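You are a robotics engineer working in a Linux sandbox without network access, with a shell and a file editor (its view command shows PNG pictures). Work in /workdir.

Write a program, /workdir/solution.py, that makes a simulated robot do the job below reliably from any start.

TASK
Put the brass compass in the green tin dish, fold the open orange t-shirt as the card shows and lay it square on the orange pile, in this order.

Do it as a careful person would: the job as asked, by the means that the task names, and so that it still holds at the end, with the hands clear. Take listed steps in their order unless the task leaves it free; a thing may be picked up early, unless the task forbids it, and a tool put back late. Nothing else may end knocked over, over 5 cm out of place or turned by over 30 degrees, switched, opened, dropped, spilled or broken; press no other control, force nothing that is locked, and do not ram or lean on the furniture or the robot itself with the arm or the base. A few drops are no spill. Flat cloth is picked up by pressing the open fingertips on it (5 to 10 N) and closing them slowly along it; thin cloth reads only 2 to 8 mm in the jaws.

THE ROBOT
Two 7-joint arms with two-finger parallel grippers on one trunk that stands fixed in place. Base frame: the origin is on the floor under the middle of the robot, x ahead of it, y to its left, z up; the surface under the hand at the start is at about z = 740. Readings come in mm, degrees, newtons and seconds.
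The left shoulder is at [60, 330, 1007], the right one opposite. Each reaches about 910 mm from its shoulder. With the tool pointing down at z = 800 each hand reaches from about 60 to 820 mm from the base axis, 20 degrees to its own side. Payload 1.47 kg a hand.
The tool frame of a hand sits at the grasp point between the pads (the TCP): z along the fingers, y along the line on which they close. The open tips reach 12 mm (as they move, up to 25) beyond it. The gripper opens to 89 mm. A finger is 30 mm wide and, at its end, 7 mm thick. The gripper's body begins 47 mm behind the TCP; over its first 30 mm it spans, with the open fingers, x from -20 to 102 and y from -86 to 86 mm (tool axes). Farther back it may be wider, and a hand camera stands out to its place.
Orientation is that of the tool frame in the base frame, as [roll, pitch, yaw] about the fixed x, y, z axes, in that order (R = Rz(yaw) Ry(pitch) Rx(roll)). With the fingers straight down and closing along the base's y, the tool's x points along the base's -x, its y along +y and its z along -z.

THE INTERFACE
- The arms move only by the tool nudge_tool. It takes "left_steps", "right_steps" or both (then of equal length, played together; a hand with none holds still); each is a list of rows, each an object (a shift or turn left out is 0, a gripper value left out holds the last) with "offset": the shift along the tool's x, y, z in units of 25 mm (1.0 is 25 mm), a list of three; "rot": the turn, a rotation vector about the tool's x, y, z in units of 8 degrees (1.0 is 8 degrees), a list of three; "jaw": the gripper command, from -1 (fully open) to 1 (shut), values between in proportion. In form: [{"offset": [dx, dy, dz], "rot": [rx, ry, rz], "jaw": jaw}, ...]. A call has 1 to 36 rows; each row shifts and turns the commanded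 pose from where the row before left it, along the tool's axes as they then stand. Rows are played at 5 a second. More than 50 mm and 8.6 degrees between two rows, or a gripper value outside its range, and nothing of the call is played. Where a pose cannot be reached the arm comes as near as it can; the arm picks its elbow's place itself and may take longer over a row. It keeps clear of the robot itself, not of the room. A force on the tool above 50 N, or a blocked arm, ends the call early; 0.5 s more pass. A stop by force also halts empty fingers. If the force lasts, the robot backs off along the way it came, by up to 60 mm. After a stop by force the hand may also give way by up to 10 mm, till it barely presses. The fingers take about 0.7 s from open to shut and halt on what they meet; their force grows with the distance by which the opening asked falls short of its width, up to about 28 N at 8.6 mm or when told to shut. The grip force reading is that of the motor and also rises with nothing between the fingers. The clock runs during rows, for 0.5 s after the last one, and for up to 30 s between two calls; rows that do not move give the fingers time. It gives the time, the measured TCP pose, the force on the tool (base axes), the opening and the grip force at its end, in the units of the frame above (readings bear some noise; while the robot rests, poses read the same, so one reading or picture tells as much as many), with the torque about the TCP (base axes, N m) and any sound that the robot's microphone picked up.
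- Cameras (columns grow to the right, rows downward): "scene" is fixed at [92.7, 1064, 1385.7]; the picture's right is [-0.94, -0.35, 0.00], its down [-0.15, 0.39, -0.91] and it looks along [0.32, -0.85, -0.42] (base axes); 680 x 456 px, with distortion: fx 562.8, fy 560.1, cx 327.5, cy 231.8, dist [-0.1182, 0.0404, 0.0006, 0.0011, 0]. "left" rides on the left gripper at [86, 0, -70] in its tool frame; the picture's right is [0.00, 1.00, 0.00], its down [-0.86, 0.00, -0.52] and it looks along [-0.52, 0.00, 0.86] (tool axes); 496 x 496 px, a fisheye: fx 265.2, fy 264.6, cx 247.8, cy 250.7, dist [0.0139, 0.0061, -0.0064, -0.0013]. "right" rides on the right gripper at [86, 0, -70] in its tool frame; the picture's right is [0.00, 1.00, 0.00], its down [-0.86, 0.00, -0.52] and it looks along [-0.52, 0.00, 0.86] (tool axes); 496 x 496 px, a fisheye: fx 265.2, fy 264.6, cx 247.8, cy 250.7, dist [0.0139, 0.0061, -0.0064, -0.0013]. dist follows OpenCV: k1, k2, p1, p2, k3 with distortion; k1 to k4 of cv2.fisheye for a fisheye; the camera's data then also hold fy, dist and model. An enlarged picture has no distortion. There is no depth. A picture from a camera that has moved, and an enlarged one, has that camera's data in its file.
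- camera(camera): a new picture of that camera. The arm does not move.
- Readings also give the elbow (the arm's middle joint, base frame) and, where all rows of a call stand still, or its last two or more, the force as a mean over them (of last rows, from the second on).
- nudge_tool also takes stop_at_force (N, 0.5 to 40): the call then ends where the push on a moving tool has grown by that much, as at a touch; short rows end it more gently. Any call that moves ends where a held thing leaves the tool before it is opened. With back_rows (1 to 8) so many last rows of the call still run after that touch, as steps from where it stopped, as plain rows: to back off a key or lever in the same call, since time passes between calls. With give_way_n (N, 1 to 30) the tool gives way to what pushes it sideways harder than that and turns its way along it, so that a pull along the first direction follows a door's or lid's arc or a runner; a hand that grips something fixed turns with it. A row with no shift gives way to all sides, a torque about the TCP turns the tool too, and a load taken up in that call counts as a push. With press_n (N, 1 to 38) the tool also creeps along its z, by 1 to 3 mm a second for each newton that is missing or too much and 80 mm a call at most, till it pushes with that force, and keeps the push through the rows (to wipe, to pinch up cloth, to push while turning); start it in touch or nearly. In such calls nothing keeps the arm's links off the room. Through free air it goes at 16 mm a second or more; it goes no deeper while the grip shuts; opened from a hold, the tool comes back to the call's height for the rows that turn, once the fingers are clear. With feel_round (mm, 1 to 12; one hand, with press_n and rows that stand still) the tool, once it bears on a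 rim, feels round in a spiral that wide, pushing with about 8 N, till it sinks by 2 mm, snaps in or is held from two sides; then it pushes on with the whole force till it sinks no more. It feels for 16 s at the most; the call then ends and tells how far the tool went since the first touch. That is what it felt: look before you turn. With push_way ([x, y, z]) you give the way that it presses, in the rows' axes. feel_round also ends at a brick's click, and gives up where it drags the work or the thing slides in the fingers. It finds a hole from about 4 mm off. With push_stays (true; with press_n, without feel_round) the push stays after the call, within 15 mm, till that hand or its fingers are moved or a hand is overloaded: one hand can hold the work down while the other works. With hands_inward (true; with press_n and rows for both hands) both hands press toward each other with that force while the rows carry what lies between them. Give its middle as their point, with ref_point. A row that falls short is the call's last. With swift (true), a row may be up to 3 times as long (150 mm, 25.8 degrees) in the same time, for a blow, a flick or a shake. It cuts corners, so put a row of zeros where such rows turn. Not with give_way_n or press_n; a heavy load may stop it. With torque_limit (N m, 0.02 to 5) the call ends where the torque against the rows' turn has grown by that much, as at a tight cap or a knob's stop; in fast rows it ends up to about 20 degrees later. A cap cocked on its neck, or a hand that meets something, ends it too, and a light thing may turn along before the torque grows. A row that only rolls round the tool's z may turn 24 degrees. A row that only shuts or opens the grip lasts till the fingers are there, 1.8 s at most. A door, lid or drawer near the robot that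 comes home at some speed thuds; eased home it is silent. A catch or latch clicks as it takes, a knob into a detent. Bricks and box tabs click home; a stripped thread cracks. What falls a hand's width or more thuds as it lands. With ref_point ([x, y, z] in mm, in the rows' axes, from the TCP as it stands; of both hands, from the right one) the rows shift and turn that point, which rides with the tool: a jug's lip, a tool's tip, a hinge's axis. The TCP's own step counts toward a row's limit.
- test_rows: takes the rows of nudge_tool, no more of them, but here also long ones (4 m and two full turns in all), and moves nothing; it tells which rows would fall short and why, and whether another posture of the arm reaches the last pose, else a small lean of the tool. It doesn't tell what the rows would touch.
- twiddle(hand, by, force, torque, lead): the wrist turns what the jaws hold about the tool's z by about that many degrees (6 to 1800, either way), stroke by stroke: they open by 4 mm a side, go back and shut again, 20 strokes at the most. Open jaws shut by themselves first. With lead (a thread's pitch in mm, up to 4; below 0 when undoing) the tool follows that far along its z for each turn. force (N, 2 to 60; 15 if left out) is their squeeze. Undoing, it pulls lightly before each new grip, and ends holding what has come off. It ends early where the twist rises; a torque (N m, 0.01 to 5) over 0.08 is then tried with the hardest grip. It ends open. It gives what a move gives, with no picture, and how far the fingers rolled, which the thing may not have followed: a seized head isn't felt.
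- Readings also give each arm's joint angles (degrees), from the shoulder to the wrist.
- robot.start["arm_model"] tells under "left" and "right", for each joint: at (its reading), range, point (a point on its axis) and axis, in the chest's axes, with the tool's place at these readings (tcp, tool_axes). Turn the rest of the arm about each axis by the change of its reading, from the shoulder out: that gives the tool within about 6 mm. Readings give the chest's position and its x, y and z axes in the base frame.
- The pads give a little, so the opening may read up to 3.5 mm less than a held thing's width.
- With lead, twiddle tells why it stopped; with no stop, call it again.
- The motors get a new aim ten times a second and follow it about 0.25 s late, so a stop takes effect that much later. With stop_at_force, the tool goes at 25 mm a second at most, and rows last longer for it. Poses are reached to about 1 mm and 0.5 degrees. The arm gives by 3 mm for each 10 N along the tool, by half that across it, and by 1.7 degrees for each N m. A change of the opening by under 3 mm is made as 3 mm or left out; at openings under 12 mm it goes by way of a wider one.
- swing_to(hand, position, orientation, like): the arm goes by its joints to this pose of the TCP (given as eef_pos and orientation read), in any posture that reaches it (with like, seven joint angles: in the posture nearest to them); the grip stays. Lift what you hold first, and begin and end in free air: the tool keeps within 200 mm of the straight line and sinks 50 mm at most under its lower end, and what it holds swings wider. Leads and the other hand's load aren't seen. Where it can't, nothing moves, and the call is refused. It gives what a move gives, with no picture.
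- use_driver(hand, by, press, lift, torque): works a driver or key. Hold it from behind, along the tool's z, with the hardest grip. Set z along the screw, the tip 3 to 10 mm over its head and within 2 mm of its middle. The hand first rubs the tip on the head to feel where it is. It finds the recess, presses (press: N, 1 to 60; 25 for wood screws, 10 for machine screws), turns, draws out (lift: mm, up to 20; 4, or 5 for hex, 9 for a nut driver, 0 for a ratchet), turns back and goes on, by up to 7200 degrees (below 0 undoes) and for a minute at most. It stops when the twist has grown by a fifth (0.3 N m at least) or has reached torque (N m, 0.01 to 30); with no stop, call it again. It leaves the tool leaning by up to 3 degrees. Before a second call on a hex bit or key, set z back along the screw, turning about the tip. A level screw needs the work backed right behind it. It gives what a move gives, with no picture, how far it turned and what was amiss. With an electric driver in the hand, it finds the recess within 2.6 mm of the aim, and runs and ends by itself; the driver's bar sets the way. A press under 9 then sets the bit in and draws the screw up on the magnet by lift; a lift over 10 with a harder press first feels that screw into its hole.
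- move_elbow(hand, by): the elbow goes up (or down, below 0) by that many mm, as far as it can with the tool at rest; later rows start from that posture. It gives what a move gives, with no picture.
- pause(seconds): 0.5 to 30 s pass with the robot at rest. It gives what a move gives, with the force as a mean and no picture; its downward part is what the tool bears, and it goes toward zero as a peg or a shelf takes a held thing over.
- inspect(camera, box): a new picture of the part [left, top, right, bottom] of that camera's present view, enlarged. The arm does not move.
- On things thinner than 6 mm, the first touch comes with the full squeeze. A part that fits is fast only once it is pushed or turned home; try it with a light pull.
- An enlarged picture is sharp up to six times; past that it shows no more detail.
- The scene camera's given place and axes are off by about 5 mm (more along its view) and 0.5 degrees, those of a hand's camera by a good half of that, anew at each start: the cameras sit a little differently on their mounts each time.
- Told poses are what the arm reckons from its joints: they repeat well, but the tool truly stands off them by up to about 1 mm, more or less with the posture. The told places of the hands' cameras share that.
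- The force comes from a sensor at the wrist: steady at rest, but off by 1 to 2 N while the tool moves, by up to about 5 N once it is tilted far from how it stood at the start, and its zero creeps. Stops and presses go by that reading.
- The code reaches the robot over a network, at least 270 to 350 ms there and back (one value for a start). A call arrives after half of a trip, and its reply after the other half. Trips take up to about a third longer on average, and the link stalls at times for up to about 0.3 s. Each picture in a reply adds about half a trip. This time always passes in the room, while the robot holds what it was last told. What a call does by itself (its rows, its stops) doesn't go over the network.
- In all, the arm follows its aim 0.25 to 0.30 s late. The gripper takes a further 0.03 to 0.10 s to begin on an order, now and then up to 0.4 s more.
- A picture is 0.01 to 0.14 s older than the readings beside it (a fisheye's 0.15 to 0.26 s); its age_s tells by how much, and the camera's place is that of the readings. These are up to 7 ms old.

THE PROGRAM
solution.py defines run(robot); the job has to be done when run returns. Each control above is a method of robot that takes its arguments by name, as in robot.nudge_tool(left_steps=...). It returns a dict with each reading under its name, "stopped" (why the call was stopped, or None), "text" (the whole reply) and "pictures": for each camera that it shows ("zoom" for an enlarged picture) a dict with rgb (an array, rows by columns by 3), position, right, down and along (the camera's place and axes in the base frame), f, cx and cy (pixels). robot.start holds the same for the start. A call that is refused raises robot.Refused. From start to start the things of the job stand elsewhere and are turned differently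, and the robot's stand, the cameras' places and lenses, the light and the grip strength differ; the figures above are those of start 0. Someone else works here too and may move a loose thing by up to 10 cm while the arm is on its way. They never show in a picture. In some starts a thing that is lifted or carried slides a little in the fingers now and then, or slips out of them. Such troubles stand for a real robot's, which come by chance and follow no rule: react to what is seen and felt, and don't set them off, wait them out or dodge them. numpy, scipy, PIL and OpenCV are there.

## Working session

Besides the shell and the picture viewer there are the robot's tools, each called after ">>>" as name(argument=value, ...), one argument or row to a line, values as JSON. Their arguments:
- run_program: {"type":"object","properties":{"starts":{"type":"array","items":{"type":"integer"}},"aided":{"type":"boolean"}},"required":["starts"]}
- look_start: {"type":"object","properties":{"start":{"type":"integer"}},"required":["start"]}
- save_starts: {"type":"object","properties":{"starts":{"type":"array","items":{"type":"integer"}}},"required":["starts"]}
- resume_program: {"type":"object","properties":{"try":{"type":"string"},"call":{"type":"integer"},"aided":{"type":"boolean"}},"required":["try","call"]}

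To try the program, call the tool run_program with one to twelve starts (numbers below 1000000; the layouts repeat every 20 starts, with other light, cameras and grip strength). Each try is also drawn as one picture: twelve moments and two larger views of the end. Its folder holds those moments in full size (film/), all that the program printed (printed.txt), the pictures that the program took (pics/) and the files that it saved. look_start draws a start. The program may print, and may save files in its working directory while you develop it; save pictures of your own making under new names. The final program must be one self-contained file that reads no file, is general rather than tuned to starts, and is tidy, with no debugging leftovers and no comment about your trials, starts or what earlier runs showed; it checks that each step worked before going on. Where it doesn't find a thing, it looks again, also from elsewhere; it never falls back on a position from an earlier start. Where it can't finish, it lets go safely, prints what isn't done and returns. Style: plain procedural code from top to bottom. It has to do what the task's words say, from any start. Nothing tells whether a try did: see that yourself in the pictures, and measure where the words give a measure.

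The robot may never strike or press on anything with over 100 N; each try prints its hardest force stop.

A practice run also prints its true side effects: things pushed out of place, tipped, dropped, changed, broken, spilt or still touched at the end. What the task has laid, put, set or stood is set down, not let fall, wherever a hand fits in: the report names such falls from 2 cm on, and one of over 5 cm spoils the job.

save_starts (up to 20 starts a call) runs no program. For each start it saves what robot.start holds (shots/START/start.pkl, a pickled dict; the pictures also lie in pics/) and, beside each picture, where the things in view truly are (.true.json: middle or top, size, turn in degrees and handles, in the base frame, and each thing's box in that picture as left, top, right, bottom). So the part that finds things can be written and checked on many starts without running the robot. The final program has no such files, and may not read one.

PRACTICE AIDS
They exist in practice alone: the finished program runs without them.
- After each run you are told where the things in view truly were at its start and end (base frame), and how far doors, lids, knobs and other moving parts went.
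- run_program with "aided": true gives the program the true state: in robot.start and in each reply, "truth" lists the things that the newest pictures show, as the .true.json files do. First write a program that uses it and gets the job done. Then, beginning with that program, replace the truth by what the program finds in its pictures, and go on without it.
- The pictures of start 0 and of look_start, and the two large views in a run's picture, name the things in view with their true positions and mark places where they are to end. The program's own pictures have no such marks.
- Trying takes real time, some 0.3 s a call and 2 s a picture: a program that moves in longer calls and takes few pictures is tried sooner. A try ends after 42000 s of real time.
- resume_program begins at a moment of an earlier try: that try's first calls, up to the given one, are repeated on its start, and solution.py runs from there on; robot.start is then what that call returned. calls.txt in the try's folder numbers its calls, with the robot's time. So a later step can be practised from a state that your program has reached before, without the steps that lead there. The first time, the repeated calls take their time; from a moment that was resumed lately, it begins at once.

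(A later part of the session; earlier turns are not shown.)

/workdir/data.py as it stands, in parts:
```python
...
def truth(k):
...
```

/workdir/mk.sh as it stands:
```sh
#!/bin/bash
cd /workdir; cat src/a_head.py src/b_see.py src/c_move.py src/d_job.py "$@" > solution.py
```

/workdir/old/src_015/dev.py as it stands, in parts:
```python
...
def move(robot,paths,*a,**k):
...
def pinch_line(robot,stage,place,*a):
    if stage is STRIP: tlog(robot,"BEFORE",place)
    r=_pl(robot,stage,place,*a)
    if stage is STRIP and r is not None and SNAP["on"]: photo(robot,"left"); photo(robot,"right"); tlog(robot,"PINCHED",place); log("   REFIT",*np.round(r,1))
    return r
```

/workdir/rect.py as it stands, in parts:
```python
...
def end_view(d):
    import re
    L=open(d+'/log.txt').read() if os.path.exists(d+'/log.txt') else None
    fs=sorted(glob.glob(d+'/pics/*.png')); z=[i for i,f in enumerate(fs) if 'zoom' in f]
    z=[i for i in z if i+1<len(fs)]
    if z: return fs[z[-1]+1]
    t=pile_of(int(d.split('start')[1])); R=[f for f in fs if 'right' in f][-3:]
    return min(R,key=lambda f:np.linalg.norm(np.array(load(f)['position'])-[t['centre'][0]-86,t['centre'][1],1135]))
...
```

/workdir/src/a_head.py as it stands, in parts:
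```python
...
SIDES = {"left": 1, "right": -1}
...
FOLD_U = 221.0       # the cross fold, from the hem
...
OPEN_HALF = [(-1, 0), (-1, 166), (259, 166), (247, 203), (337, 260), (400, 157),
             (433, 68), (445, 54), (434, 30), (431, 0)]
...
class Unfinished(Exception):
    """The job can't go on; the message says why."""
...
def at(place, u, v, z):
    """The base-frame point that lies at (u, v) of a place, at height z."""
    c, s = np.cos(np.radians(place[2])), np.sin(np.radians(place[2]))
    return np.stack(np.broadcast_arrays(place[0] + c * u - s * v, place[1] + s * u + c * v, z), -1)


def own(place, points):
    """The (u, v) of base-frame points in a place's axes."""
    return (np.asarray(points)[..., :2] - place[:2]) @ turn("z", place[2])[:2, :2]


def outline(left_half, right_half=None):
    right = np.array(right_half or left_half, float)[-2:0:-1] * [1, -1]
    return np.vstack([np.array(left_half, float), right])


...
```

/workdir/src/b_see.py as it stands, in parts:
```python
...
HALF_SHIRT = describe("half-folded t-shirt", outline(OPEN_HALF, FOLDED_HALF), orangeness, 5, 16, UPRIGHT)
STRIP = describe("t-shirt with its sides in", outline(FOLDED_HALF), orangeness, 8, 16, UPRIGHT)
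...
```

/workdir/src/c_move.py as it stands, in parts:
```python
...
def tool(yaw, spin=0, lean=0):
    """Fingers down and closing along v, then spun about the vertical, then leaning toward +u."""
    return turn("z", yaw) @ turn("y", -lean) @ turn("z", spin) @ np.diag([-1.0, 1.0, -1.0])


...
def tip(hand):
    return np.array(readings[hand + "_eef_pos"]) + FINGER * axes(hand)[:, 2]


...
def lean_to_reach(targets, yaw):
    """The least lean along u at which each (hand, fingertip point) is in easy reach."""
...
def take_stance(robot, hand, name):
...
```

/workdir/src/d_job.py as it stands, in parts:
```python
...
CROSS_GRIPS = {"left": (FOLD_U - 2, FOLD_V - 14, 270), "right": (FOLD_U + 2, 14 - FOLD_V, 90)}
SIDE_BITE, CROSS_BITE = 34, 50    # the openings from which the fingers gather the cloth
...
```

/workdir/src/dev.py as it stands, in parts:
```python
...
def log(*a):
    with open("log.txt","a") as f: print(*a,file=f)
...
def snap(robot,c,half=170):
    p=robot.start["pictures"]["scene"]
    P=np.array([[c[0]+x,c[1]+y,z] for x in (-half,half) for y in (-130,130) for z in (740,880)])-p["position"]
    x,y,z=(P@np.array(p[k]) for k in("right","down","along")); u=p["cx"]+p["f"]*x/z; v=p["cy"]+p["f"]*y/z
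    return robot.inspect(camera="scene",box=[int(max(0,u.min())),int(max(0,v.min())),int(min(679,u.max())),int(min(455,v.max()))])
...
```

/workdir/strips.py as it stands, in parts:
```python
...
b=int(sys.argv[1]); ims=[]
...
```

```bash
cd /workdir && cat > exp/v7.py <<'E'
def tlog(robot,tag,F):
    t=robot.truth.get("orange t-shirt")
    if t: P=np.array(t["own_corners"]+[t["neck"]]+[tip("left"),tip("right")]); log("  ",tag,np.round(np.c_[own(F,P),P[:,2]]).astype(int).tolist())
def setV(V):
    global FOLD_V
    FOLD_V=V; H=[(-1, 0), (-1, V + 3), (422, V + 2), (426, 68), (437, 54), (424, 30), (421, 0)]
    HALF_SHIRT["outline"]=outline(OPEN_HALF,H); STRIP["outline"]=outline(H)
OPT={}
def fold_onto_pile(robot, strip, overview, pile, pile_top):
    global ROWS_PER_CALL
    take_stance(robot, "left", "across")
    grips = {hand: (u, v, spin, 0) for hand, (u, v, spin) in CROSS_GRIPS.items()}
    tlog(robot,"BEFORE",strip)
    strip = pinch_line(robot, STRIP, strip, overview, grips, CROSS_BITE)
    if strip is None:
        return None
    taut = {hand: own(strip, tip(hand))[1] + 2 * SIDES[hand] for hand in grips}
    def carry(points, step, opening=0):
        paths = {hand: [] for hand in grips}
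        for place, u, z in points:
            tips = [(hand, at(place, u, v-(3 if place is pile else 0), pile_top + z)) for hand, v in taut.items()]
            lean = lean_to_reach(tips, place[2])
            for hand, point in tips:
                paths[hand].append((point, tool(place[2], CROSS_GRIPS[hand][2], lean), opening))
        if not move(robot, paths, step=step):
            raise Unfinished("the hands were held up with the t-shirt")
    hang = FOLD_U - CROSS_BITE / 2 + 7
    start, end, low = 169, -86, 18
    if OPT["fast"]:
        ROWS_PER_CALL=22
        carry([(strip,FOLD_U,hang-15),(pile,start,hang+10),(pile,start,hang),(pile,start-90,hang-45)],40); tlog(robot,"HALF",pile)
        ROWS_PER_CALL=13
        carry([(pile,end + 20, low + 16), (pile,end, low)], 18)
    else:
        carry([(strip,FOLD_U, hang + 15)], 20); tlog(robot,"LIFT",strip)
        carry([(pile,start, hang + 15), (pile,start, hang)], 22); tlog(robot,"HANG",pile)
        carry([(pile,start - 90, hang - 45), (pile,end + 20, low + 16), (pile,end, low)], 18)
    tlog(robot,"LAID",pile); snap(robot,pile)
    sw=OPT["sweep"]
    carry([(pile,end, low)] * 3 + [(pile,end - sw, low + 4)], 10, opening=24)
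    carry([(pile,end - sw, low + 55), (pile,0, 180)], 40, opening=24)
    return pile
def variant(robot,k):
    V,fast,sw=[(77,0,35),(77,1,8),(81,0,8),(81,1,35),(77,0,8),(77,1,35),(81,0,35),(81,1,8)][k%8]
    log("VARIANT","fast" if fast else "slow","V",V,"sweep",sw); setV(V); OPT.update(fast=fast,sweep=sw)
    CROSS_GRIPS.update(left=(FOLD_U-2,V-15,270),right=(FOLD_U+2,15-V,90))
E
./mk.sh src/dev.py exp/v7.py && python -c "import solution"
```

```text
(no output)
```

>>> run_program(
  starts=[120,121,122,123,124,125,126,127,128,129,130,131],
  aided=true,
)

```text
start 120: the program ran to its end; ended at 161 s after 75 calls; force stops 0; side effects: none; picture: runs/019_start120/film.png
truly, at the start (base frame, mm): brass compass middle [410.0, -119.0, 791.0], turned -60.0 degrees; compass dish top [671.0, -208.0, 744.0], turned -109.0 degrees; orange t-shirt middle [503.0, 269.0, 742.0], its own corners (two of the hem, then the upper outer ends) [[253.0, 406.0, 742.0], [293.0, 76.0, 742.0], [647.0, 32.0, 743.0], [586.0, 533.0, 743.0]], the middle of its top edge [704.0, 293.0, 742.0], 100% lying open; folded orange t-shirt middle [415.0, -123.0, 771.0], turned -83.0 degrees; folded orange t-shirt middle [427.0, -115.0, 750.0], turned -86.0 degrees; green tin dish middle [671.0, -208.0, 750.0], turned -109.0 degrees; folding card middle [853.0, 77.0, 873.0], turned -90.0 degrees
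truly, at the end (base frame, mm): brass compass middle [669.0, -211.0, 753.0], turned -80.0 degrees; compass dish top [671.0, -208.0, 744.0], turned -109.0 degrees; orange t-shirt middle [411.0, -127.0, 796.0], its own corners (two of the hem, then the upper outer ends) [[514.0, -83.0, 788.0], [531.0, -147.0, 794.0], [451.0, -89.0, 791.0], [443.0, -145.0, 800.0]], the middle of its top edge [516.0, -106.0, 792.0], 25% lying open; folded orange t-shirt middle [415.0, -124.0, 771.0], turned -84.0 degrees; folded orange t-shirt middle [427.0, -115.0, 750.0], turned -86.0 degrees; green tin dish middle [671.0, -208.0, 750.0], turned -109.0 degrees
Done: the compass is in the dish and the folded t-shirt lies on the pile.

start 121: the program ran to its end; ended at 152 s after 72 calls; force stops 0; side effects: none; picture: runs/019_start121/film.png
truly, at the start (base frame, mm): brass compass middle [354.0, -209.0, 791.0], turned -58.0 degrees; compass dish top [596.0, -239.0, 744.0], turned -113.0 degrees; orange t-shirt middle [471.0, 166.0, 742.0], its own corners (two of the hem, then the upper outer ends) [[221.0, 303.0, 742.0], [262.0, -28.0, 742.0], [616.0, -71.0, 743.0], [554.0, 430.0, 743.0]], the middle of its top edge [672.0, 191.0, 742.0], 100% lying open; folded orange t-shirt middle [359.0, -213.0, 771.0], turned -82.0 degrees; green tin dish middle [596.0, -239.0, 750.0], turned -113.0 degrees; folded orange t-shirt middle [371.0, -202.0, 750.0], turned -84.0 degrees; folding card middle [785.0, -140.0, 873.0], turned -92.0 degrees
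truly, at the end (base frame, mm): brass compass middle [599.0, -242.0, 753.0], turned -81.0 degrees; compass dish top [596.0, -239.0, 744.0], turned -113.0 degrees; orange t-shirt middle [359.0, -218.0, 795.0], its own corners (two of the hem, then the upper outer ends) [[455.0, -178.0, 797.0], [469.0, -234.0, 790.0], [395.0, -184.0, 802.0], [381.0, -235.0, 795.0]], the middle of its top edge [467.0, -199.0, 790.0], 26% lying open; folded orange t-shirt middle [359.0, -213.0, 771.0], turned -82.0 degrees; folded orange t-shirt middle [371.0, -203.0, 750.0], turned -84.0 degrees; green tin dish middle [596.0, -239.0, 750.0], turned -113.0 degrees; folding card middle [785.0, -140.0, 873.0], turned -92.0 degrees
Done: the compass is in the dish and the folded t-shirt lies on the pile.

start 122: the program ran to its end; ended at 165 s after 75 calls; force stops 0; side effects: none; picture: runs/019_start122/film.png
truly, at the start (base frame, mm): brass compass middle [425.0, -266.0, 791.0], turned -44.0 degrees; compass dish top [649.0, -274.0, 744.0], turned -80.0 degrees; orange t-shirt middle [512.0, 180.0, 742.0], its own corners (two of the hem, then the upper outer ends) [[262.0, 317.0, 742.0], [303.0, -14.0, 742.0], [657.0, -56.0, 743.0], [595.0, 444.0, 743.0]], the middle of its top edge [713.0, 205.0, 742.0], 100% lying open; folded orange t-shirt middle [431.0, -269.0, 771.0], turned -68.0 degrees; folded orange t-shirt middle [439.0, -261.0, 750.0], turned -70.0 degrees; green tin dish middle [649.0, -274.0, 750.0], turned -80.0 degrees
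truly, at the end (base frame, mm): brass compass middle [649.0, -274.0, 753.0], turned -34.0 degrees; compass dish top [649.0, -274.0, 744.0], turned -80.0 degrees; orange t-shirt middle [428.0, -276.0, 794.0], its own corners (two of the hem, then the upper outer ends) [[515.0, -189.0, 791.0], [541.0, -260.0, 794.0], [452.0, -218.0, 791.0], [480.0, -317.0, 796.0]], the middle of its top edge [526.0, -244.0, 790.0], 27% lying open; folded orange t-shirt middle [431.0, -269.0, 771.0], turned -68.0 degrees; folded orange t-shirt middle [439.0, -261.0, 750.0], turned -70.0 degrees; green tin dish middle [649.0, -274.0, 750.0], turned -80.0 degrees
Done: the compass is in the dish and the folded t-shirt lies on the pile.

start 123: the program ran to its end; ended at 165 s after 76 calls; force stops 0; side effects: none; picture: runs/019_start123/film.png
truly, at the start (base frame, mm): brass compass middle [445.0, -240.0, 791.0], turned -65.0 degrees; compass dish top [684.0, -304.0, 744.0], turned -92.0 degrees; orange t-shirt middle [553.0, 149.0, 742.0], its own corners (two of the hem, then the upper outer ends) [[304.0, 287.0, 742.0], [343.0, -43.0, 742.0], [696.0, -88.0, 743.0], [637.0, 413.0, 743.0]], the middle of its top edge [754.0, 173.0, 742.0], 100% lying open; folded orange t-shirt middle [450.0, -244.0, 771.0], turned -88.0 degrees; folded orange t-shirt middle [460.0, -240.0, 750.0], turned -91.0 degrees; green tin dish middle [684.0, -304.0, 750.0], turned -92.0 degrees
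truly, at the end (base frame, mm): brass compass middle [682.0, -304.0, 753.0], turned -69.0 degrees; compass dish top [684.0, -304.0, 744.0], turned -92.0 degrees; orange t-shirt middle [447.0, -242.0, 794.0], its own corners (two of the hem, then the upper outer ends) [[559.0, -187.0, 787.0], [557.0, -274.0, 790.0], [498.0, -230.0, 787.0], [479.0, -283.0, 794.0]], the middle of its top edge [554.0, -234.0, 788.0], 28% lying open; folded orange t-shirt middle [450.0, -244.0, 771.0], turned -88.0 degrees; folded orange t-shirt middle [460.0, -240.0, 750.0], turned -91.0 degrees; green tin dish middle [684.0, -304.0, 750.0], turned -92.0 degrees
Done: the compass is in the dish and the folded t-shirt lies on the pile.

start 124: the program ran to its end; ended at 165 s after 75 calls; force stops 0; side effects: none; picture: runs/019_start124/film.png
truly, at the start (base frame, mm): brass compass middle [378.0, -116.0, 791.0], turned -68.0 degrees; compass dish top [597.0, -225.0, 744.0], turned -96.0 degrees; orange t-shirt middle [455.0, 203.0, 742.0], its own corners (two of the hem, then the upper outer ends) [[206.0, 342.0, 742.0], [244.0, 12.0, 742.0], [597.0, -35.0, 743.0], [541.0, 466.0, 743.0]], the middle of its top edge [657.0, 226.0, 742.0], 100% lying open; folded orange t-shirt middle [383.0, -121.0, 771.0], turned -92.0 degrees; folded orange t-shirt middle [393.0, -119.0, 750.0], turned -94.0 degrees; green tin dish middle [597.0, -225.0, 750.0], turned -96.0 degrees; folding card middle [785.0, -139.0, 873.0], turned -95.0 degrees
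truly, at the end (base frame, mm): brass compass middle [600.0, -226.0, 753.0], turned -73.0 degrees; compass dish top [597.0, -225.0, 744.0], turned -96.0 degrees; orange t-shirt middle [384.0, -120.0, 795.0], its own corners (two of the hem, then the upper outer ends) [[501.0, -84.0, 785.0], [489.0, -177.0, 790.0], [443.0, -91.0, 791.0], [416.0, -120.0, 793.0]], the middle of its top edge [488.0, -108.0, 788.0], 26% lying open; folded orange t-shirt middle [383.0, -121.0, 771.0], turned -92.0 degrees; folded orange t-shirt middle [393.0, -120.0, 750.0], turned -94.0 degrees; green tin dish middle [597.0, -225.0, 750.0], turned -96.0 degrees; folding card middle [785.0, -139.0, 873.0], turned -95.0 degrees
Done: the compass is in the dish and the folded t-shirt lies on the pile.

start 125: the program ran to its end; ended at 162 s after 74 calls; force stops 0; side effects: none; picture: runs/019_start125/film.png
truly, at the start (base frame, mm): brass compass middle [394.0, -259.0, 791.0], turned -59.0 degrees; compass dish top [669.0, -198.0, 744.0], turned -97.0 degrees; orange t-shirt middle [521.0, 166.0, 742.0], its own corners (two of the hem, then the upper outer ends) [[271.0, 303.0, 742.0], [312.0, -28.0, 742.0], [666.0, -71.0, 743.0], [604.0, 431.0, 743.0]], the middle of its top edge [722.0, 191.0, 742.0], 100% lying open; folded orange t-shirt middle [399.0, -263.0, 771.0], turned -83.0 degrees; folded orange t-shirt middle [411.0, -254.0, 750.0], turned -86.0 degrees; green tin dish middle [669.0, -198.0, 750.0], turned -97.0 degrees; folding card middle [851.0, -72.0, 873.0], turned -91.0 degrees
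truly, at the end (base frame, mm): brass compass middle [668.0, -201.0, 753.0], turned -67.0 degrees; compass dish top [669.0, -198.0, 744.0], turned -97.0 degrees; orange t-shirt middle [388.0, -269.0, 795.0], its own corners (two of the hem, then the upper outer ends) [[505.0, -203.0, 791.0], [509.0, -289.0, 795.0], [412.0, -250.0, 805.0], [440.0, -287.0, 798.0]], the middle of its top edge [476.0, -255.0, 787.0], 28% lying open; folded orange t-shirt middle [399.0, -263.0, 771.0], turned -83.0 degrees; folded orange t-shirt middle [411.0, -254.0, 750.0], turned -86.0 degrees; green tin dish middle [669.0, -198.0, 750.0], turned -97.0 degrees
Not done: fold the t-shirt and lay it square on the pile (part of the folded t-shirt sticks out by 18 mm).

start 126: the program ran to its end; ended at 159 s after 75 calls; force stops 0; side effects: none; picture: runs/019_start126/film.png
truly, at the start (base frame, mm): brass compass middle [380.0, -145.0, 791.0], turned -69.0 degrees; compass dish top [597.0, -192.0, 744.0], turned -101.0 degrees; orange t-shirt middle [471.0, 216.0, 742.0], its own corners (two of the hem, then the upper outer ends) [[221.0, 353.0, 742.0], [262.0, 22.0, 742.0], [616.0, -21.0, 743.0], [554.0, 480.0, 743.0]], the middle of its top edge [672.0, 241.0, 742.0], 100% lying open; folded orange t-shirt middle [384.0, -150.0, 771.0], turned -93.0 degrees; folded orange t-shirt middle [394.0, -150.0, 750.0], turned -95.0 degrees; green tin dish middle [597.0, -192.0, 750.0], turned -101.0 degrees
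truly, at the end (base frame, mm): brass compass middle [598.0, -194.0, 753.0], turned -76.0 degrees; compass dish top [597.0, -192.0, 744.0], turned -101.0 degrees; orange t-shirt middle [386.0, -150.0, 793.0], its own corners (two of the hem, then the upper outer ends) [[506.0, -101.0, 789.0], [488.0, -182.0, 796.0], [437.0, -122.0, 795.0], [434.0, -193.0, 795.0]], the middle of its top edge [489.0, -145.0, 793.0], 27% lying open; folded orange t-shirt middle [384.0, -150.0, 771.0], turned -93.0 degrees; folded orange t-shirt middle [394.0, -150.0, 750.0], turned -95.0 degrees; green tin dish middle [597.0, -192.0, 750.0], turned -101.0 degrees; folding card middle [771.0, -163.0, 873.0], turned -90.0 degrees
Done: the compass is in the dish and the folded t-shirt lies on the pile.

start 127: the program ran to its end; ended at 158 s after 72 calls; force stops 0; side effects: none; picture: runs/019_start127/film.png
truly, at the start (base frame, mm): brass compass middle [398.0, -258.0, 791.0], turned -60.0 degrees; compass dish top [628.0, -244.0, 744.0], turned -96.0 degrees; orange t-shirt middle [521.0, 166.0, 742.0], its own corners (two of the hem, then the upper outer ends) [[271.0, 303.0, 742.0], [312.0, -28.0, 742.0], [666.0, -71.0, 743.0], [604.0, 431.0, 743.0]], the middle of its top edge [722.0, 191.0, 742.0], 100% lying open; folded orange t-shirt middle [403.0, -262.0, 771.0], turned -84.0 degrees; folded orange t-shirt middle [415.0, -254.0, 750.0], turned -86.0 degrees; green tin dish middle [628.0, -244.0, 750.0], turned -96.0 degrees
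truly, at the end (base frame, mm): brass compass middle [630.0, -242.0, 753.0], turned -65.0 degrees; compass dish top [628.0, -244.0, 744.0], turned -96.0 degrees; orange t-shirt middle [402.0, -259.0, 793.0], its own corners (two of the hem, then the upper outer ends) [[498.0, -197.0, 789.0], [511.0, -278.0, 791.0], [444.0, -225.0, 790.0], [470.0, -280.0, 791.0]], the middle of its top edge [506.0, -248.0, 790.0], 28% lying open; folded orange t-shirt middle [403.0, -262.0, 771.0], turned -84.0 degrees; folded orange t-shirt middle [415.0, -254.0, 750.0], turned -86.0 degrees; green tin dish middle [628.0, -244.0, 750.0], turned -96.0 degrees
Done: the compass is in the dish and the folded t-shirt lies on the pile.

start 128: the program ran to its end; ended at 158 s after 75 calls; force stops 0; side effects: none; picture: runs/019_start128/film.png
truly, at the start (base frame, mm): brass compass middle [420.0, -151.0, 791.0], turned -76.0 degrees; compass dish top [650.0, -165.0, 744.0], turned -89.0 degrees; orange t-shirt middle [521.0, 216.0, 742.0], its own corners (two of the hem, then the upper outer ends) [[271.0, 353.0, 742.0], [312.0, 22.0, 742.0], [666.0, -21.0, 743.0], [604.0, 481.0, 743.0]], the middle of its top edge [722.0, 241.0, 742.0], 100% lying open; folded orange t-shirt middle [424.0, -157.0, 771.0], turned -100.0 degrees; folded orange t-shirt middle [433.0, -159.0, 750.0], turned -102.0 degrees; green tin dish middle [650.0, -165.0, 750.0], turned -89.0 degrees; folding card middle [822.0, -98.0, 873.0], turned -90.0 degrees
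truly, at the end (base frame, mm): brass compass middle [649.0, -168.0, 753.0], turned -75.0 degrees; compass dish top [650.0, -165.0, 744.0], turned -89.0 degrees; orange t-shirt middle [418.0, -157.0, 794.0], its own corners (two of the hem, then the upper outer ends) [[528.0, -149.0, 791.0], [519.0, -193.0, 791.0], [459.0, -116.0, 791.0], [457.0, -174.0, 793.0]], the middle of its top edge [525.0, -168.0, 791.0], 26% lying open; folded orange t-shirt middle [424.0, -157.0, 771.0], turned -100.0 degrees; folded orange t-shirt middle [433.0, -159.0, 750.0], turned -102.0 degrees; green tin dish middle [650.0, -165.0, 750.0], turned -89.0 degrees
Done: the compass is in the dish and the folded t-shirt lies on the pile.

start 129: the program ran to its end; ended at 149 s after 72 calls; force stops 0; side effects: none; picture: runs/019_start129/film.png
truly, at the start (base frame, mm): brass compass middle [380.0, -172.0, 791.0], turned -67.0 degrees; compass dish top [598.0, -186.0, 744.0], turned -85.0 degrees; orange t-shirt middle [471.0, 216.0, 742.0], its own corners (two of the hem, then the upper outer ends) [[221.0, 353.0, 742.0], [262.0, 22.0, 742.0], [616.0, -21.0, 743.0], [554.0, 480.0, 743.0]], the middle of its top edge [672.0, 241.0, 742.0], 100% lying open; folded orange t-shirt middle [385.0, -177.0, 771.0], turned -91.0 degrees; folded orange t-shirt middle [395.0, -175.0, 750.0], turned -93.0 degrees; green tin dish middle [598.0, -186.0, 750.0], turned -85.0 degrees; folding card middle [779.0, -138.0, 873.0], turned -91.0 degrees
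truly, at the end (base frame, mm): brass compass middle [596.0, -186.0, 753.0], turned -61.0 degrees; compass dish top [598.0, -186.0, 744.0], turned -85.0 degrees; orange t-shirt middle [378.0, -177.0, 795.0], its own corners (two of the hem, then the upper outer ends) [[483.0, -156.0, 794.0], [469.0, -213.0, 795.0], [435.0, -194.0, 789.0], [432.0, -145.0, 793.0]], the middle of its top edge [489.0, -162.0, 794.0], 26% lying open; folded orange t-shirt middle [385.0, -177.0, 771.0], turned -91.0 degrees; folded orange t-shirt middle [395.0, -175.0, 750.0], turned -93.0 degrees; green tin dish middle [598.0, -186.0, 750.0], turned -85.0 degrees; folding card middle [779.0, -138.0, 873.0], turned -91.0 degrees
Done: the compass is in the dish and the folded t-shirt lies on the pile.

start 130: the program ran to its end; ended at 160 s after 75 calls; force stops 0; side effects: none; picture: runs/019_start130/film.png
truly, at the start (base frame, mm): brass compass middle [366.0, -224.0, 791.0], turned -50.0 degrees; compass dish top [595.0, -183.0, 744.0], turned -100.0 degrees; orange t-shirt middle [455.0, 223.0, 742.0], its own corners (two of the hem, then the upper outer ends) [[204.0, 359.0, 742.0], [246.0, 29.0, 742.0], [601.0, -13.0, 743.0], [537.0, 488.0, 743.0]], the middle of its top edge [656.0, 248.0, 742.0], 100% lying open; folded orange t-shirt middle [371.0, -227.0, 771.0], turned -74.0 degrees; folded orange t-shirt middle [381.0, -216.0, 750.0], turned -77.0 degrees; green tin dish middle [595.0, -183.0, 750.0], turned -100.0 degrees; folding card middle [784.0, -115.0, 873.0], turned -89.0 degrees
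truly, at the end (base frame, mm): brass compass middle [594.0, -189.0, 753.0], turned -59.0 degrees; compass dish top [595.0, -183.0, 744.0], turned -100.0 degrees; orange t-shirt middle [375.0, -237.0, 793.0], its own corners (two of the hem, then the upper outer ends) [[465.0, -147.0, 792.0], [486.0, -218.0, 794.0], [415.0, -190.0, 787.0], [426.0, -274.0, 802.0]], the middle of its top edge [478.0, -219.0, 796.0], 28% lying open; folded orange t-shirt middle [371.0, -228.0, 771.0], turned -74.0 degrees; folded orange t-shirt middle [381.0, -216.0, 750.0], turned -77.0 degrees; green tin dish middle [595.0, -183.0, 750.0], turned -100.0 degrees; folding card middle [784.0, -115.0, 873.0], turned -89.0 degrees
Done: the compass is in the dish and the folded t-shirt lies on the pile.

start 131: the program ran to its end; ended at 156 s after 72 calls; force stops 0; side effects: none; picture: runs/019_start131/film.png
truly, at the start (base frame, mm): brass compass middle [405.0, -257.0, 791.0], turned -62.0 degrees; compass dish top [631.0, -222.0, 744.0], turned -78.0 degrees; orange t-shirt middle [521.0, 216.0, 742.0], its own corners (two of the hem, then the upper outer ends) [[271.0, 353.0, 742.0], [312.0, 22.0, 742.0], [666.0, -21.0, 743.0], [604.0, 481.0, 743.0]], the middle of its top edge [722.0, 241.0, 742.0], 100% lying open; folded orange t-shirt middle [410.0, -261.0, 771.0], turned -86.0 degrees; folded orange t-shirt middle [422.0, -255.0, 750.0], turned -89.0 degrees; green tin dish middle [631.0, -222.0, 750.0], turned -78.0 degrees
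truly, at the end (base frame, mm): brass compass middle [629.0, -228.0, 753.0], turned -50.0 degrees; compass dish top [631.0, -222.0, 744.0], turned -78.0 degrees; orange t-shirt middle [402.0, -266.0, 793.0], its own corners (two of the hem, then the upper outer ends) [[519.0, -212.0, 794.0], [517.0, -288.0, 790.0], [454.0, -228.0, 790.0], [426.0, -305.0, 794.0]], the middle of its top edge [499.0, -249.0, 788.0], 28% lying open; folded orange t-shirt middle [410.0, -261.0, 771.0], turned -86.0 degrees; folded orange t-shirt middle [422.0, -255.0, 750.0], turned -89.0 degrees; green tin dish middle [631.0, -222.0, 750.0], turned -78.0 degrees
Done: the compass is in the dish and the folded t-shirt lies on the pile.
```

```bash
cd /workdir && sed -i 's/    z=\[i for i in z if i+1<len(fs)\]/    z=[i for i in z if i+1<len(fs)]/' rect.py; python fl.py 19 2>&1 | cut -c1-110; python rect.py 19 0; for d in runs/019_*; do echo $d $(grep VARIANT $d/log.txt) $(grep -o "final top [0-9.]*" $d/log.txt); python - $d <<'E'
import sys,re
L=open(sys.argv[1]+'/log.txt').read()
print('   ',' | '.join(t+' '+' '.join('%d'%p[1] for p in eval(v)[:5]) for t,v in re.findall(r'(BEFORE|LIFT|HANG|HALF|LAID) (\[.*)',L)))
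E
done
```

```text
   k    L    R Wmax Wfol  flL  flR | strip hem mid col | hemL hemR slv1 slv2
 125   98 -103  202  176   14   12  160  158  156  nan  nan  nan  nan fast V 77 sweep 35
 121   85  -96  182  170    3    8  162  159  154  nan  nan  nan  nan fast V 77 sweep 8
 129  102  -90  191  166   20    4  159  162  162  nan  nan  nan  nan fast V 77 sweep 8
 123  100  -96  196  168   15   12  171  164  160  nan  nan  nan  nan fast V 81 sweep 35
 131   90 -108  198  173    8   17  172  168  165  nan  nan  nan  nan fast V 81 sweep 35
 127  112  -98  210  173   28   10  167  166  172  nan  nan  nan  nan fast V 81 sweep 8
 120   82  -92  175  169    4    2  160  156  158  nan  nan  nan  nan slow V 77 sweep 35
 128   90  -94  184  166   12    5  167  165  164  nan  nan  nan  nan slow V 77 sweep 35
 124   95  -90  184  162   14    8  172  154  149  nan  nan  nan  nan slow V 77 sweep 8
 126  101 -105  206  172   22   11  169  168  169  nan  nan  nan  nan slow V 81 sweep 35
 122   94 -107  200  172    9   20  165  165  164  nan  nan  nan  nan slow V 81 sweep 8
 130   86 -112  198  181    8   10  161  164  170  nan  nan  nan  nan slow V 81 sweep 8
b19 med   94  -97  197  171   13   10  166  164  163  nan  nan  nan  nan
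runs/019_start120 VARIANT slow V 77 sweep 35 final top 815.0
    BEFORE 9 -3 79 -13 7 | LIFT 23 -19 30 -21 10 | HANG 21 -22 29 -23 8 | LAID 29 -37 31 -24 6
runs/019_start121 VARIANT fast V 77 sweep 8 final top 818.0
    BEFORE 10 -3 26 -14 7 | HALF 18 -35 21 -24 -5 | LAID 21 -37 24 -25 -2
runs/019_start122 VARIANT slow V 81 sweep 8 final top 815.0
    BEFORE 30 -17 68 -48 2 | LIFT 33 -26 39 -63 -9 | HANG 34 -26 38 -64 -10 | LAID 39 -36 36 -67 -15
runs/019_start123 VARIANT fast V 81 sweep 35 final top 814.0
    BEFORE 16 -19 74 -26 11 | HALF 45 -37 5 -43 0 | LAID 48 -39 7 -46 0
runs/019_start124 VARIANT slow V 77 sweep 8 final top 817.0
    BEFORE 22 -10 53 20 23 | LIFT 30 -44 26 -3 13 | HANG 27 -55 17 -9 9 | LAID 38 -54 30 0 16
runs/019_start125 VARIANT fast V 77 sweep 35 final top 818.0
    BEFORE 9 -16 12 -10 5 | HALF 48 -27 20 -21 -1 | LAID 51 -34 12 -26 -4
runs/019_start126 VARIANT slow V 81 sweep 35 final top 816.0
    BEFORE 15 -10 70 -25 15 | LIFT 56 -23 37 -36 20 | HANG 58 -30 31 -41 14 | LAID 55 -27 32 -40 10
runs/019_start127 VARIANT fast V 81 sweep 8 final top 814.0
    BEFORE 12 -15 69 -18 7 | HALF 51 -27 33 -25 3 | LAID 54 -28 33 -25 2
runs/019_start128 VARIANT slow V 77 sweep 35 final top 814.0
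    BEFORE 14 -12 39 -4 10 | LIFT 16 -21 39 -16 4 | HANG 17 -22 39 -16 6 | LAID 22 -23 43 -14 2
runs/019_start129 VARIANT fast V 77 sweep 8 final top 815.0
    BEFORE 3 -7 16 61 17 | HALF 13 -39 -20 26 4 | LAID 20 -37 -19 30 13
runs/019_start130 VARIANT slow V 81 sweep 8 final top 813.0
    BEFORE 32 -6 70 -46 0 | LIFT 50 -14 30 -56 -18 | HANG 48 -21 25 -58 -20 | LAID 52 -22 25 -59 -21
runs/019_start131 VARIANT fast V 81 sweep 35 final top 815.0
    BEFORE 22 -19 68 -20 10 | HALF 39 -33 31 -43 3 | LAID 42 -33 29 -45 0
```

View /workdir/view/a.jpg

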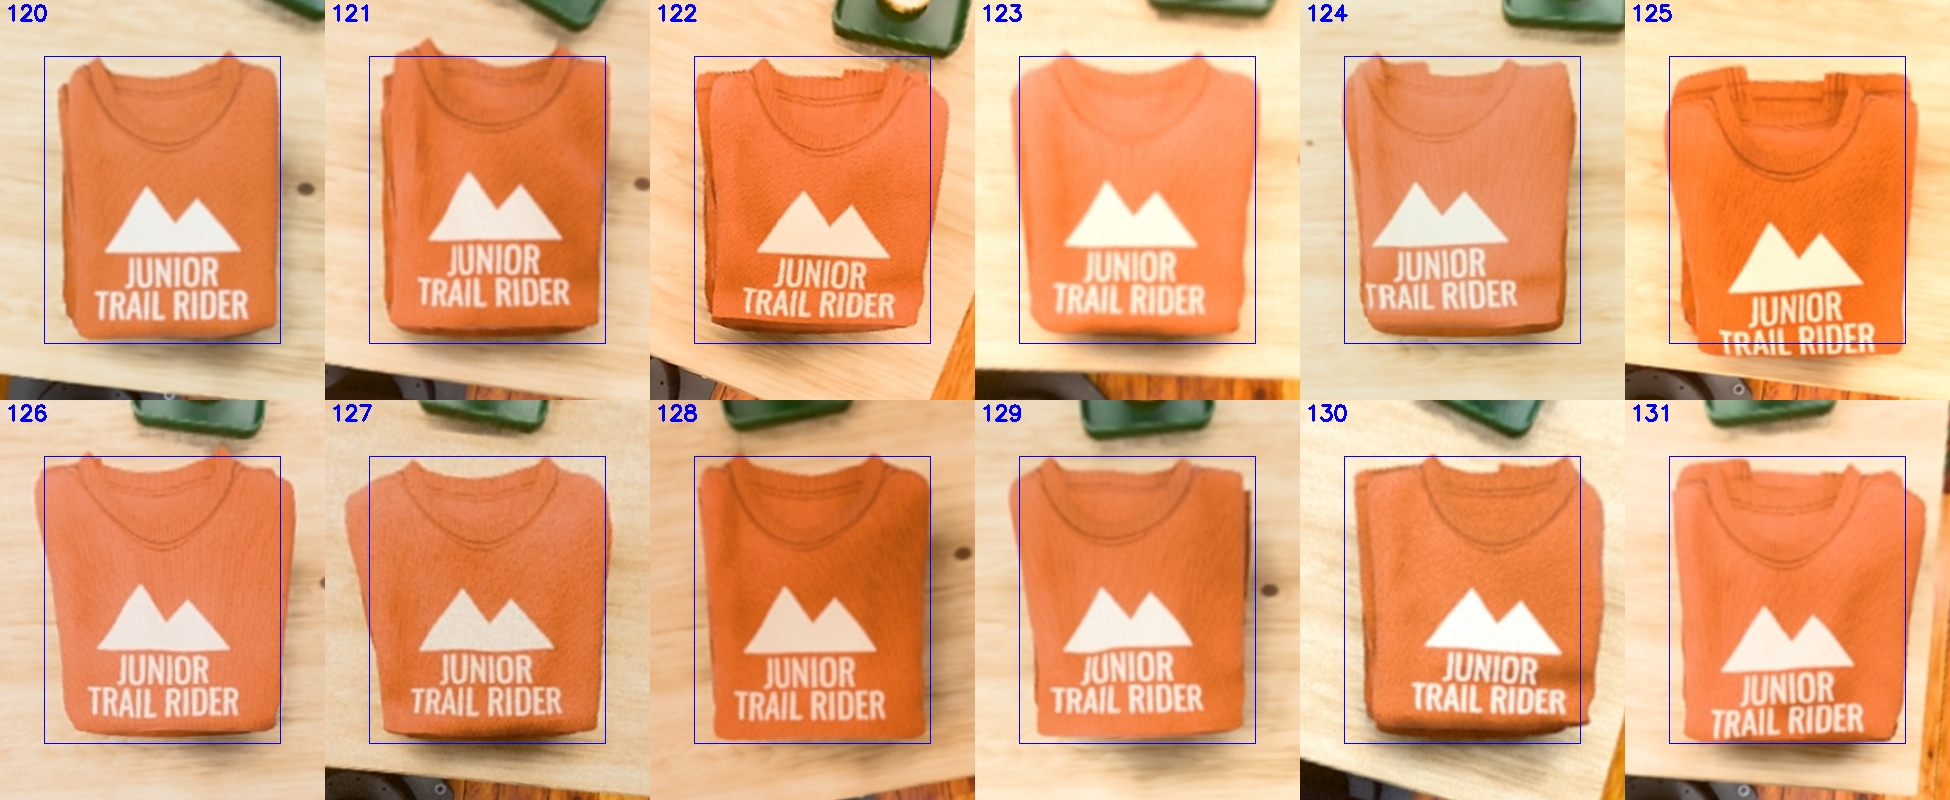

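```bash
cd /workdir && cat strips.py; python strips.py 19 H; cp view/a.jpg view/h.jpg;  python strips.py 19 S; cp view/a.jpg view/s.jpg; python - <<'E'
import cv2,numpy as np
a=cv2.imread('view/h.jpg'); b=cv2.imread('view/s.jpg'); print(a.shape,b.shape)
E
```

```text
import sys,re
from rect import *
b=int(sys.argv[1]); ims=[]
for d in runs(b):
    L=open(d+'/log.txt').read(); k=d.split('start')[1]
    what=sys.argv[2] if len(sys.argv)>2 else 'S'
    m=re.findall(r'locate t-shirt with its sides in \[(.*?)\]' if what=='S' else r'locate half-folded t-shirt \[(.*?)\]',L)
    if not m: continue
    p=np.array(m[-1].split(),float)
    ov=[f for f in sorted(glob.glob(d+'/pics/*_left.png')) if load(f)['position'][2]>1140 and abs(load(f)['position'][1]-210)<15 and not os.path.basename(f).startswith('000')]
    f=ov[2] if what=='S' else ov[1]
    c=np.r_[p[:2],0]+Rz(p[2])@[220,0 if what=='S' else 60,0]; s=.8
    hv=130 if what=='S' else 200
    im=plane(load(f),c,p[2],747,250,hv,s); o=0 if what=='S' else 60
    for v,col in ((85,(0,0,255)),(0,(0,200,0)),(-85,(0,0,255))): cv2.line(im,(int((hv+o-v)/s),0),(int((hv+o-v)/s),999),col,1)
    for u in (0,222,433): cv2.line(im,(0,int((470-u)/s)),(999,int((470-u)/s)),(0,0,255),1)
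    cv2.putText(im,k+' %.1f'%p[2],(5,20),0,.7,(0,0,255),2); ims.append(im)
save('view/a.jpg',grid(ims,6 if what=='S' else 4))
(1875, 2000, 3) (1250, 1950, 3)
```

View /workdir/view/h.jpg

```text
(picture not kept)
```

View /workdir/view/s.jpg

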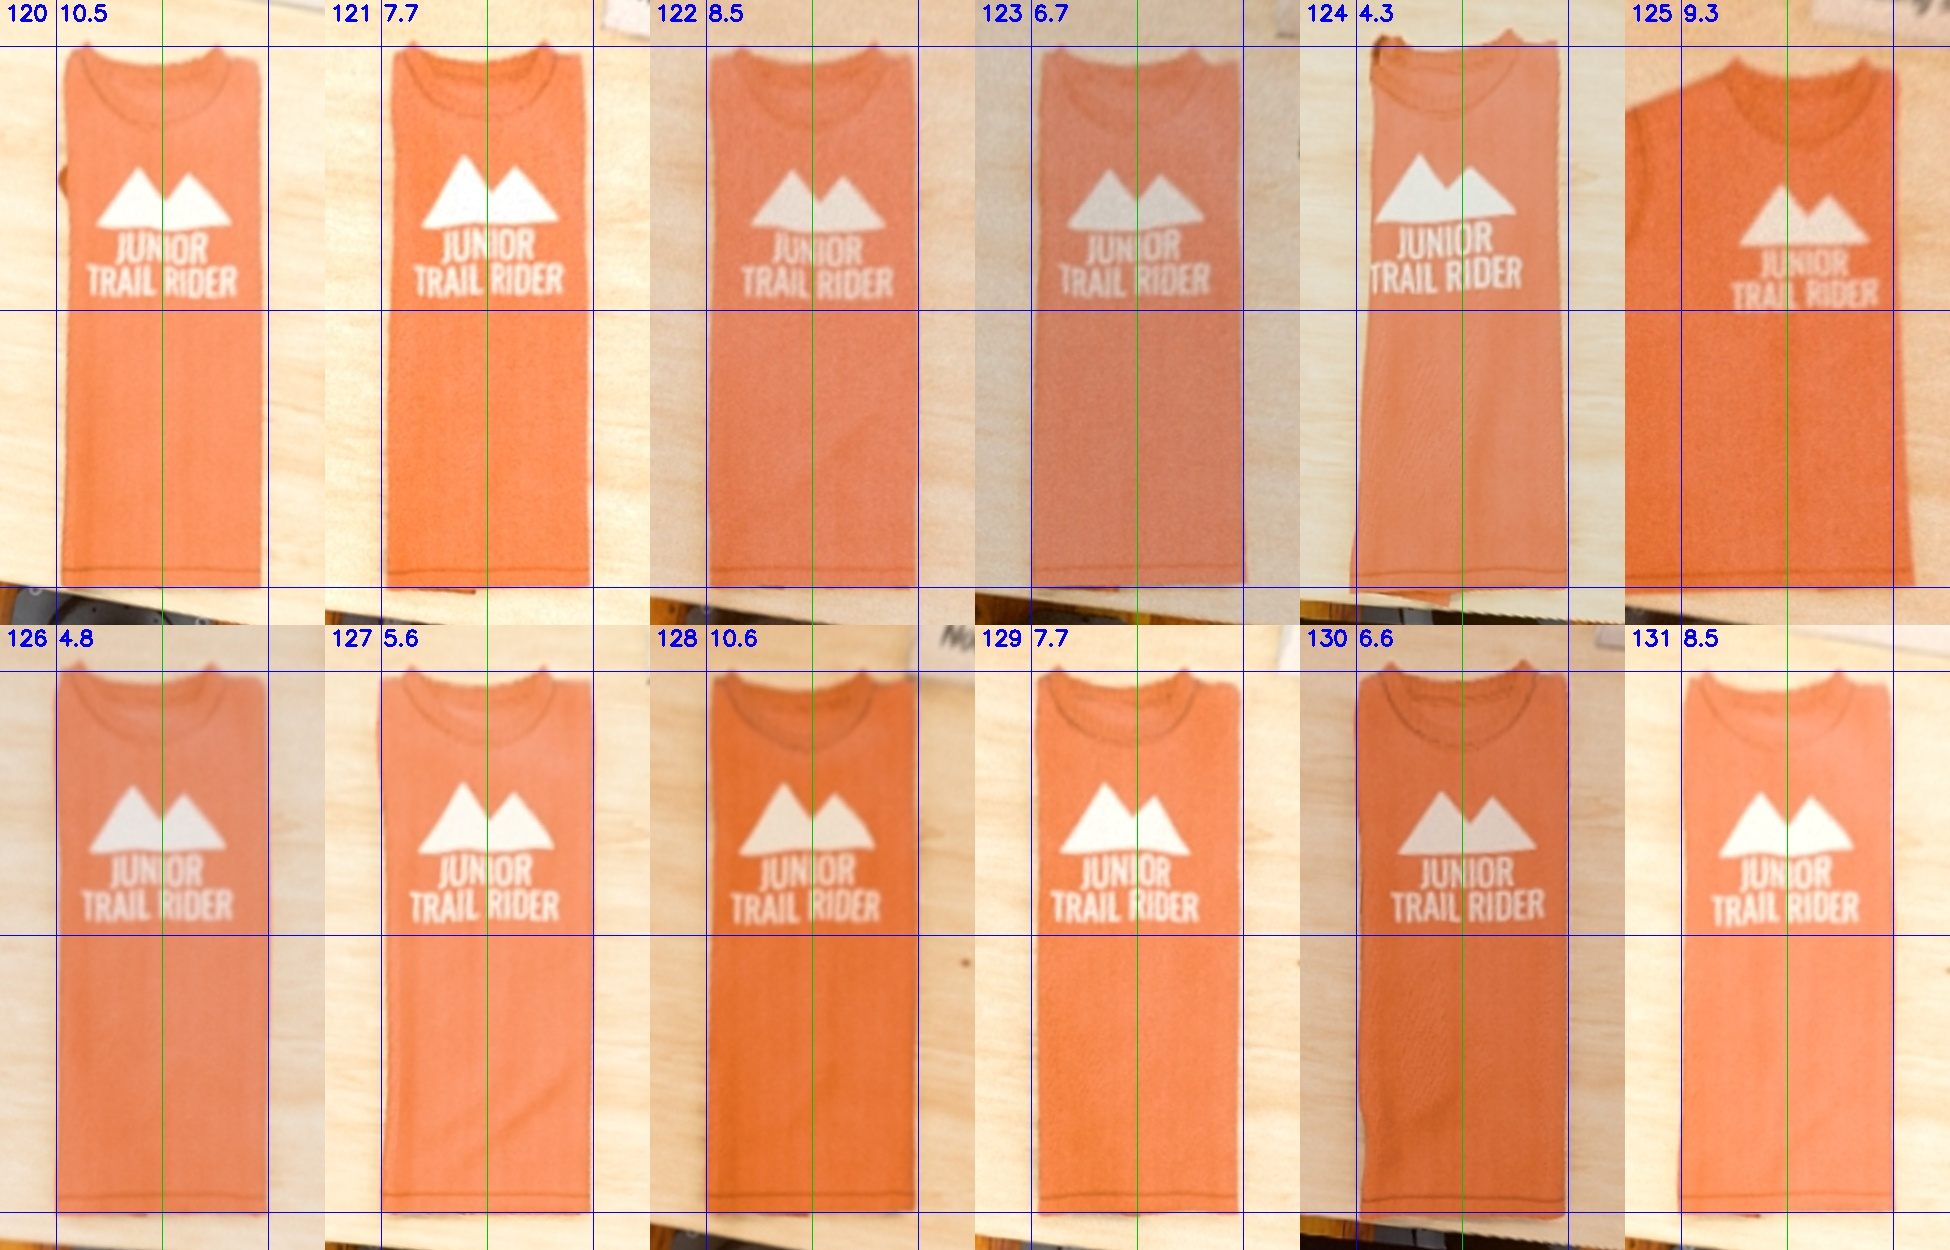

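```bash
cd /workdir && grep -n -A22 "locate open t-shirt" runs/019_start125/log.txt | head -26 | cut -c1-200; cat t3.py | head -40; cat data.py
```

```text
37:   locate open t-shirt None
38-   locate half-folded t-shirt None
39-   locate t-shirt with its sides in None
40-25 look_at_shirt/views/move t=48.5 real=190 | l [ 511  210 1080] [180   0 180] F[0 0 0] gap 88.9 g 0 | r [ 350 -140  975] [180   0   0] F[0 0 0] gap 88.9 g 0
41-26 look_at_shirt/views/photo camera {'camera': 'left'}
42:   locate open t-shirt [287.7 137.2   7.6]
43-27 fold_side/pinch_line/move t=52.1 real=202 | l [696 114 858] [ 180    0 -172] F[0 0 0] gap 33.9 g 0 | r [318  64 858] [-180    0    7] F[0 0 0] gap 33.9 g 0
44-28 fold_side/pinch_line/photo camera {'camera': 'left'}
45-29 fold_side/pinch_line/photo camera {'camera': 'right'}
46-   fit 2 [ 3.9 -1.  -0.7] [0.68 0.91]
47-   fit 3 [ 3.2 -2.  -0.3] [1.66 0.91]
48-30 fold_side/pinch_line/move t=54.8 real=227 | l [699 110 771] [-180    0 -173] F[0 0 0] gap 33.9 g 0 | r [321  62 771] [-180    0    8] F[0 0 0] gap 33.9 g 0
49-31 fold_side/pinch_line/grip t=58.2 real=459 | l [701 110 766] [-180    0 -173] F[0 0 6] gap 4.9 g 6 | r [322  62 768] [-180    0    8] F[1 0 6] gap 4.9 g 6
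50-32 fold_side/pinch_line/move t=59.5 real=577 | l [699 111 789] [-180    0 -173] F[-1  0  0] gap 3.5 g 28 | r [320  60 792] [-180    0    8] F[0 0 0] gap 3.5 g 28
51-33 fold_sides/fold_side/move t=62.9 real=778 | l [672 265 940] [-180    0 -173] F[0 0 0] gap 3.5 g 28 | r [290 217 939] [180   0   8] F[1 0 0] gap 3.5 g 28
52-34 fold_sides/fold_side/move t=66.4 real=983 | l [694  92 791] [-180    0 -173] F[-1  0  0] gap 3.5 g 28 | r [312  42 791] [-180    0    8] F[1 0 0] gap 3.5 g 28
53-35 fold_sides/fold_side/move t=67.7 real=1048 | l [696  77 779] [-180    0 -173] F[-1  0  0] gap 3.5 g 28 | r [313  27 779] [-180    0    8] F[1 0 0] gap 3.5 g 28
54-36 fold_sides/fold_side/move t=70.0 real=1137 | l [701  42 782] [-180    0 -173] F[0 0 0] gap 15.7 g 0 | r [318  -7 781] [-180    0    8] F[0 1 0] gap 16.1 g 0
55-37 fold_sides/fold_side/move t=71.5 real=1174 | l [701  41 856] [-180    0 -173] F[0 0 0] gap 33.6 g 0 | r [317  -7 858] [-180    0    8] F[0 0 0] gap 33.9 g 0
56-38 fold_sides/fold_side/move t=75.2 real=1184 | l [ 421  209 1081] [180   0 180] F[0 0 0] gap 88.5 g 0 | r [ 351 -140  975] [180   0   0] F[0 0 0] gap 88.9 g 0
57-39 look_at_shirt/views/photo camera {'camera': 'left'}
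58:   locate open t-shirt None
59-   locate half-folded t-shirt [282.   56.9  11.5]
60-40 fold_side/pinch_line/move t=79.8 real=1198 | l [660 214 861] [-180    0 -168] F[0 0 0] gap 34.3 g 0 | r [287 136 860] [-180    0   12] F[0 0 0] gap 33.9 g 0
61-41 fold_side/pinch_line/photo camera {'camera': 'left'}
62-42 fold_side/pinch_line/photo camera {'camera': 'right'}
from data import *; from rect import *
exec(open('src/a_head.py').read().replace('FOLD_V = 85','FOLD_V = 90')+open('src/b_see.py').read())
np.set_printoptions(suppress=True,linewidth=200,precision=2)
def dbg(p,thing,z,near=(500,50),within=480):
    f=[fit([p],thing,c,z) for c in candidates(p,thing,z,near,within)]
    return max(f,key=lambda x:x[1]*x[2])
for d in runs(8):
    k=int(d.split('start')[1]); fs=sorted(glob.glob(d+'/pics/*_left.png')); t=truth(k); o=[]
    for i in (1,2):
        p=load(fs[i]); o.append(np.array([dbg(p,th,740+th['height'])[2] for th in (OPEN_SHIRT,HALF_SHIRT,STRIP)]))
    f=dbg(p,COMPASS,763,t['dish'],60); p=load(sorted(glob.glob(d+'/pics/*_right.png'))[-1]); g=dbg(p,COMPASS,763,t['dish'],60); h=dbg(p,DISH,754)
    print(k,*o,'compL',(f[0]-t['dish'])[:2],np.array(f[1:]),'compR',(g[0]-t['dish'])[:2],np.array(g[1:]),'dish',(h[0]-t['dish'])[:2],np.array(h[1:]))
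import pickle,json,numpy as np
KS=list(range(20))+list(range(100,120))+list(range(200,240))
def start(k): return pickle.load(open(f'shots/{k}/start.pkl','rb'))
def truth(k):
    d={}
    for c in ('scene','left','right'):
        for t in json.load(open(f'shots/{k}/pics/000_{c}.true.json'))['things']:
            n=t['name']
            if n=='folded orange t-shirt' and t['centre'][2]<760: n='lower'
            d[n]=t
    c=np.array(d['orange t-shirt']['own_corners']); o=(c[0]+c[1])/2; u=np.array(d['orange t-shirt']['neck'])-o
    d['shirt']=np.array([o[0],o[1],np.degrees(np.arctan2(u[1],u[0]))])
    p=d['folded orange t-shirt']; d['pile']=np.array([*p['centre'][:2],p['yaw']+90])
    p=d['green tin dish']; d['dish']=np.array([*p['centre'][:2],p['yaw']])
    d['compass']=np.array(d['brass compass']['centre'])
    return d
```

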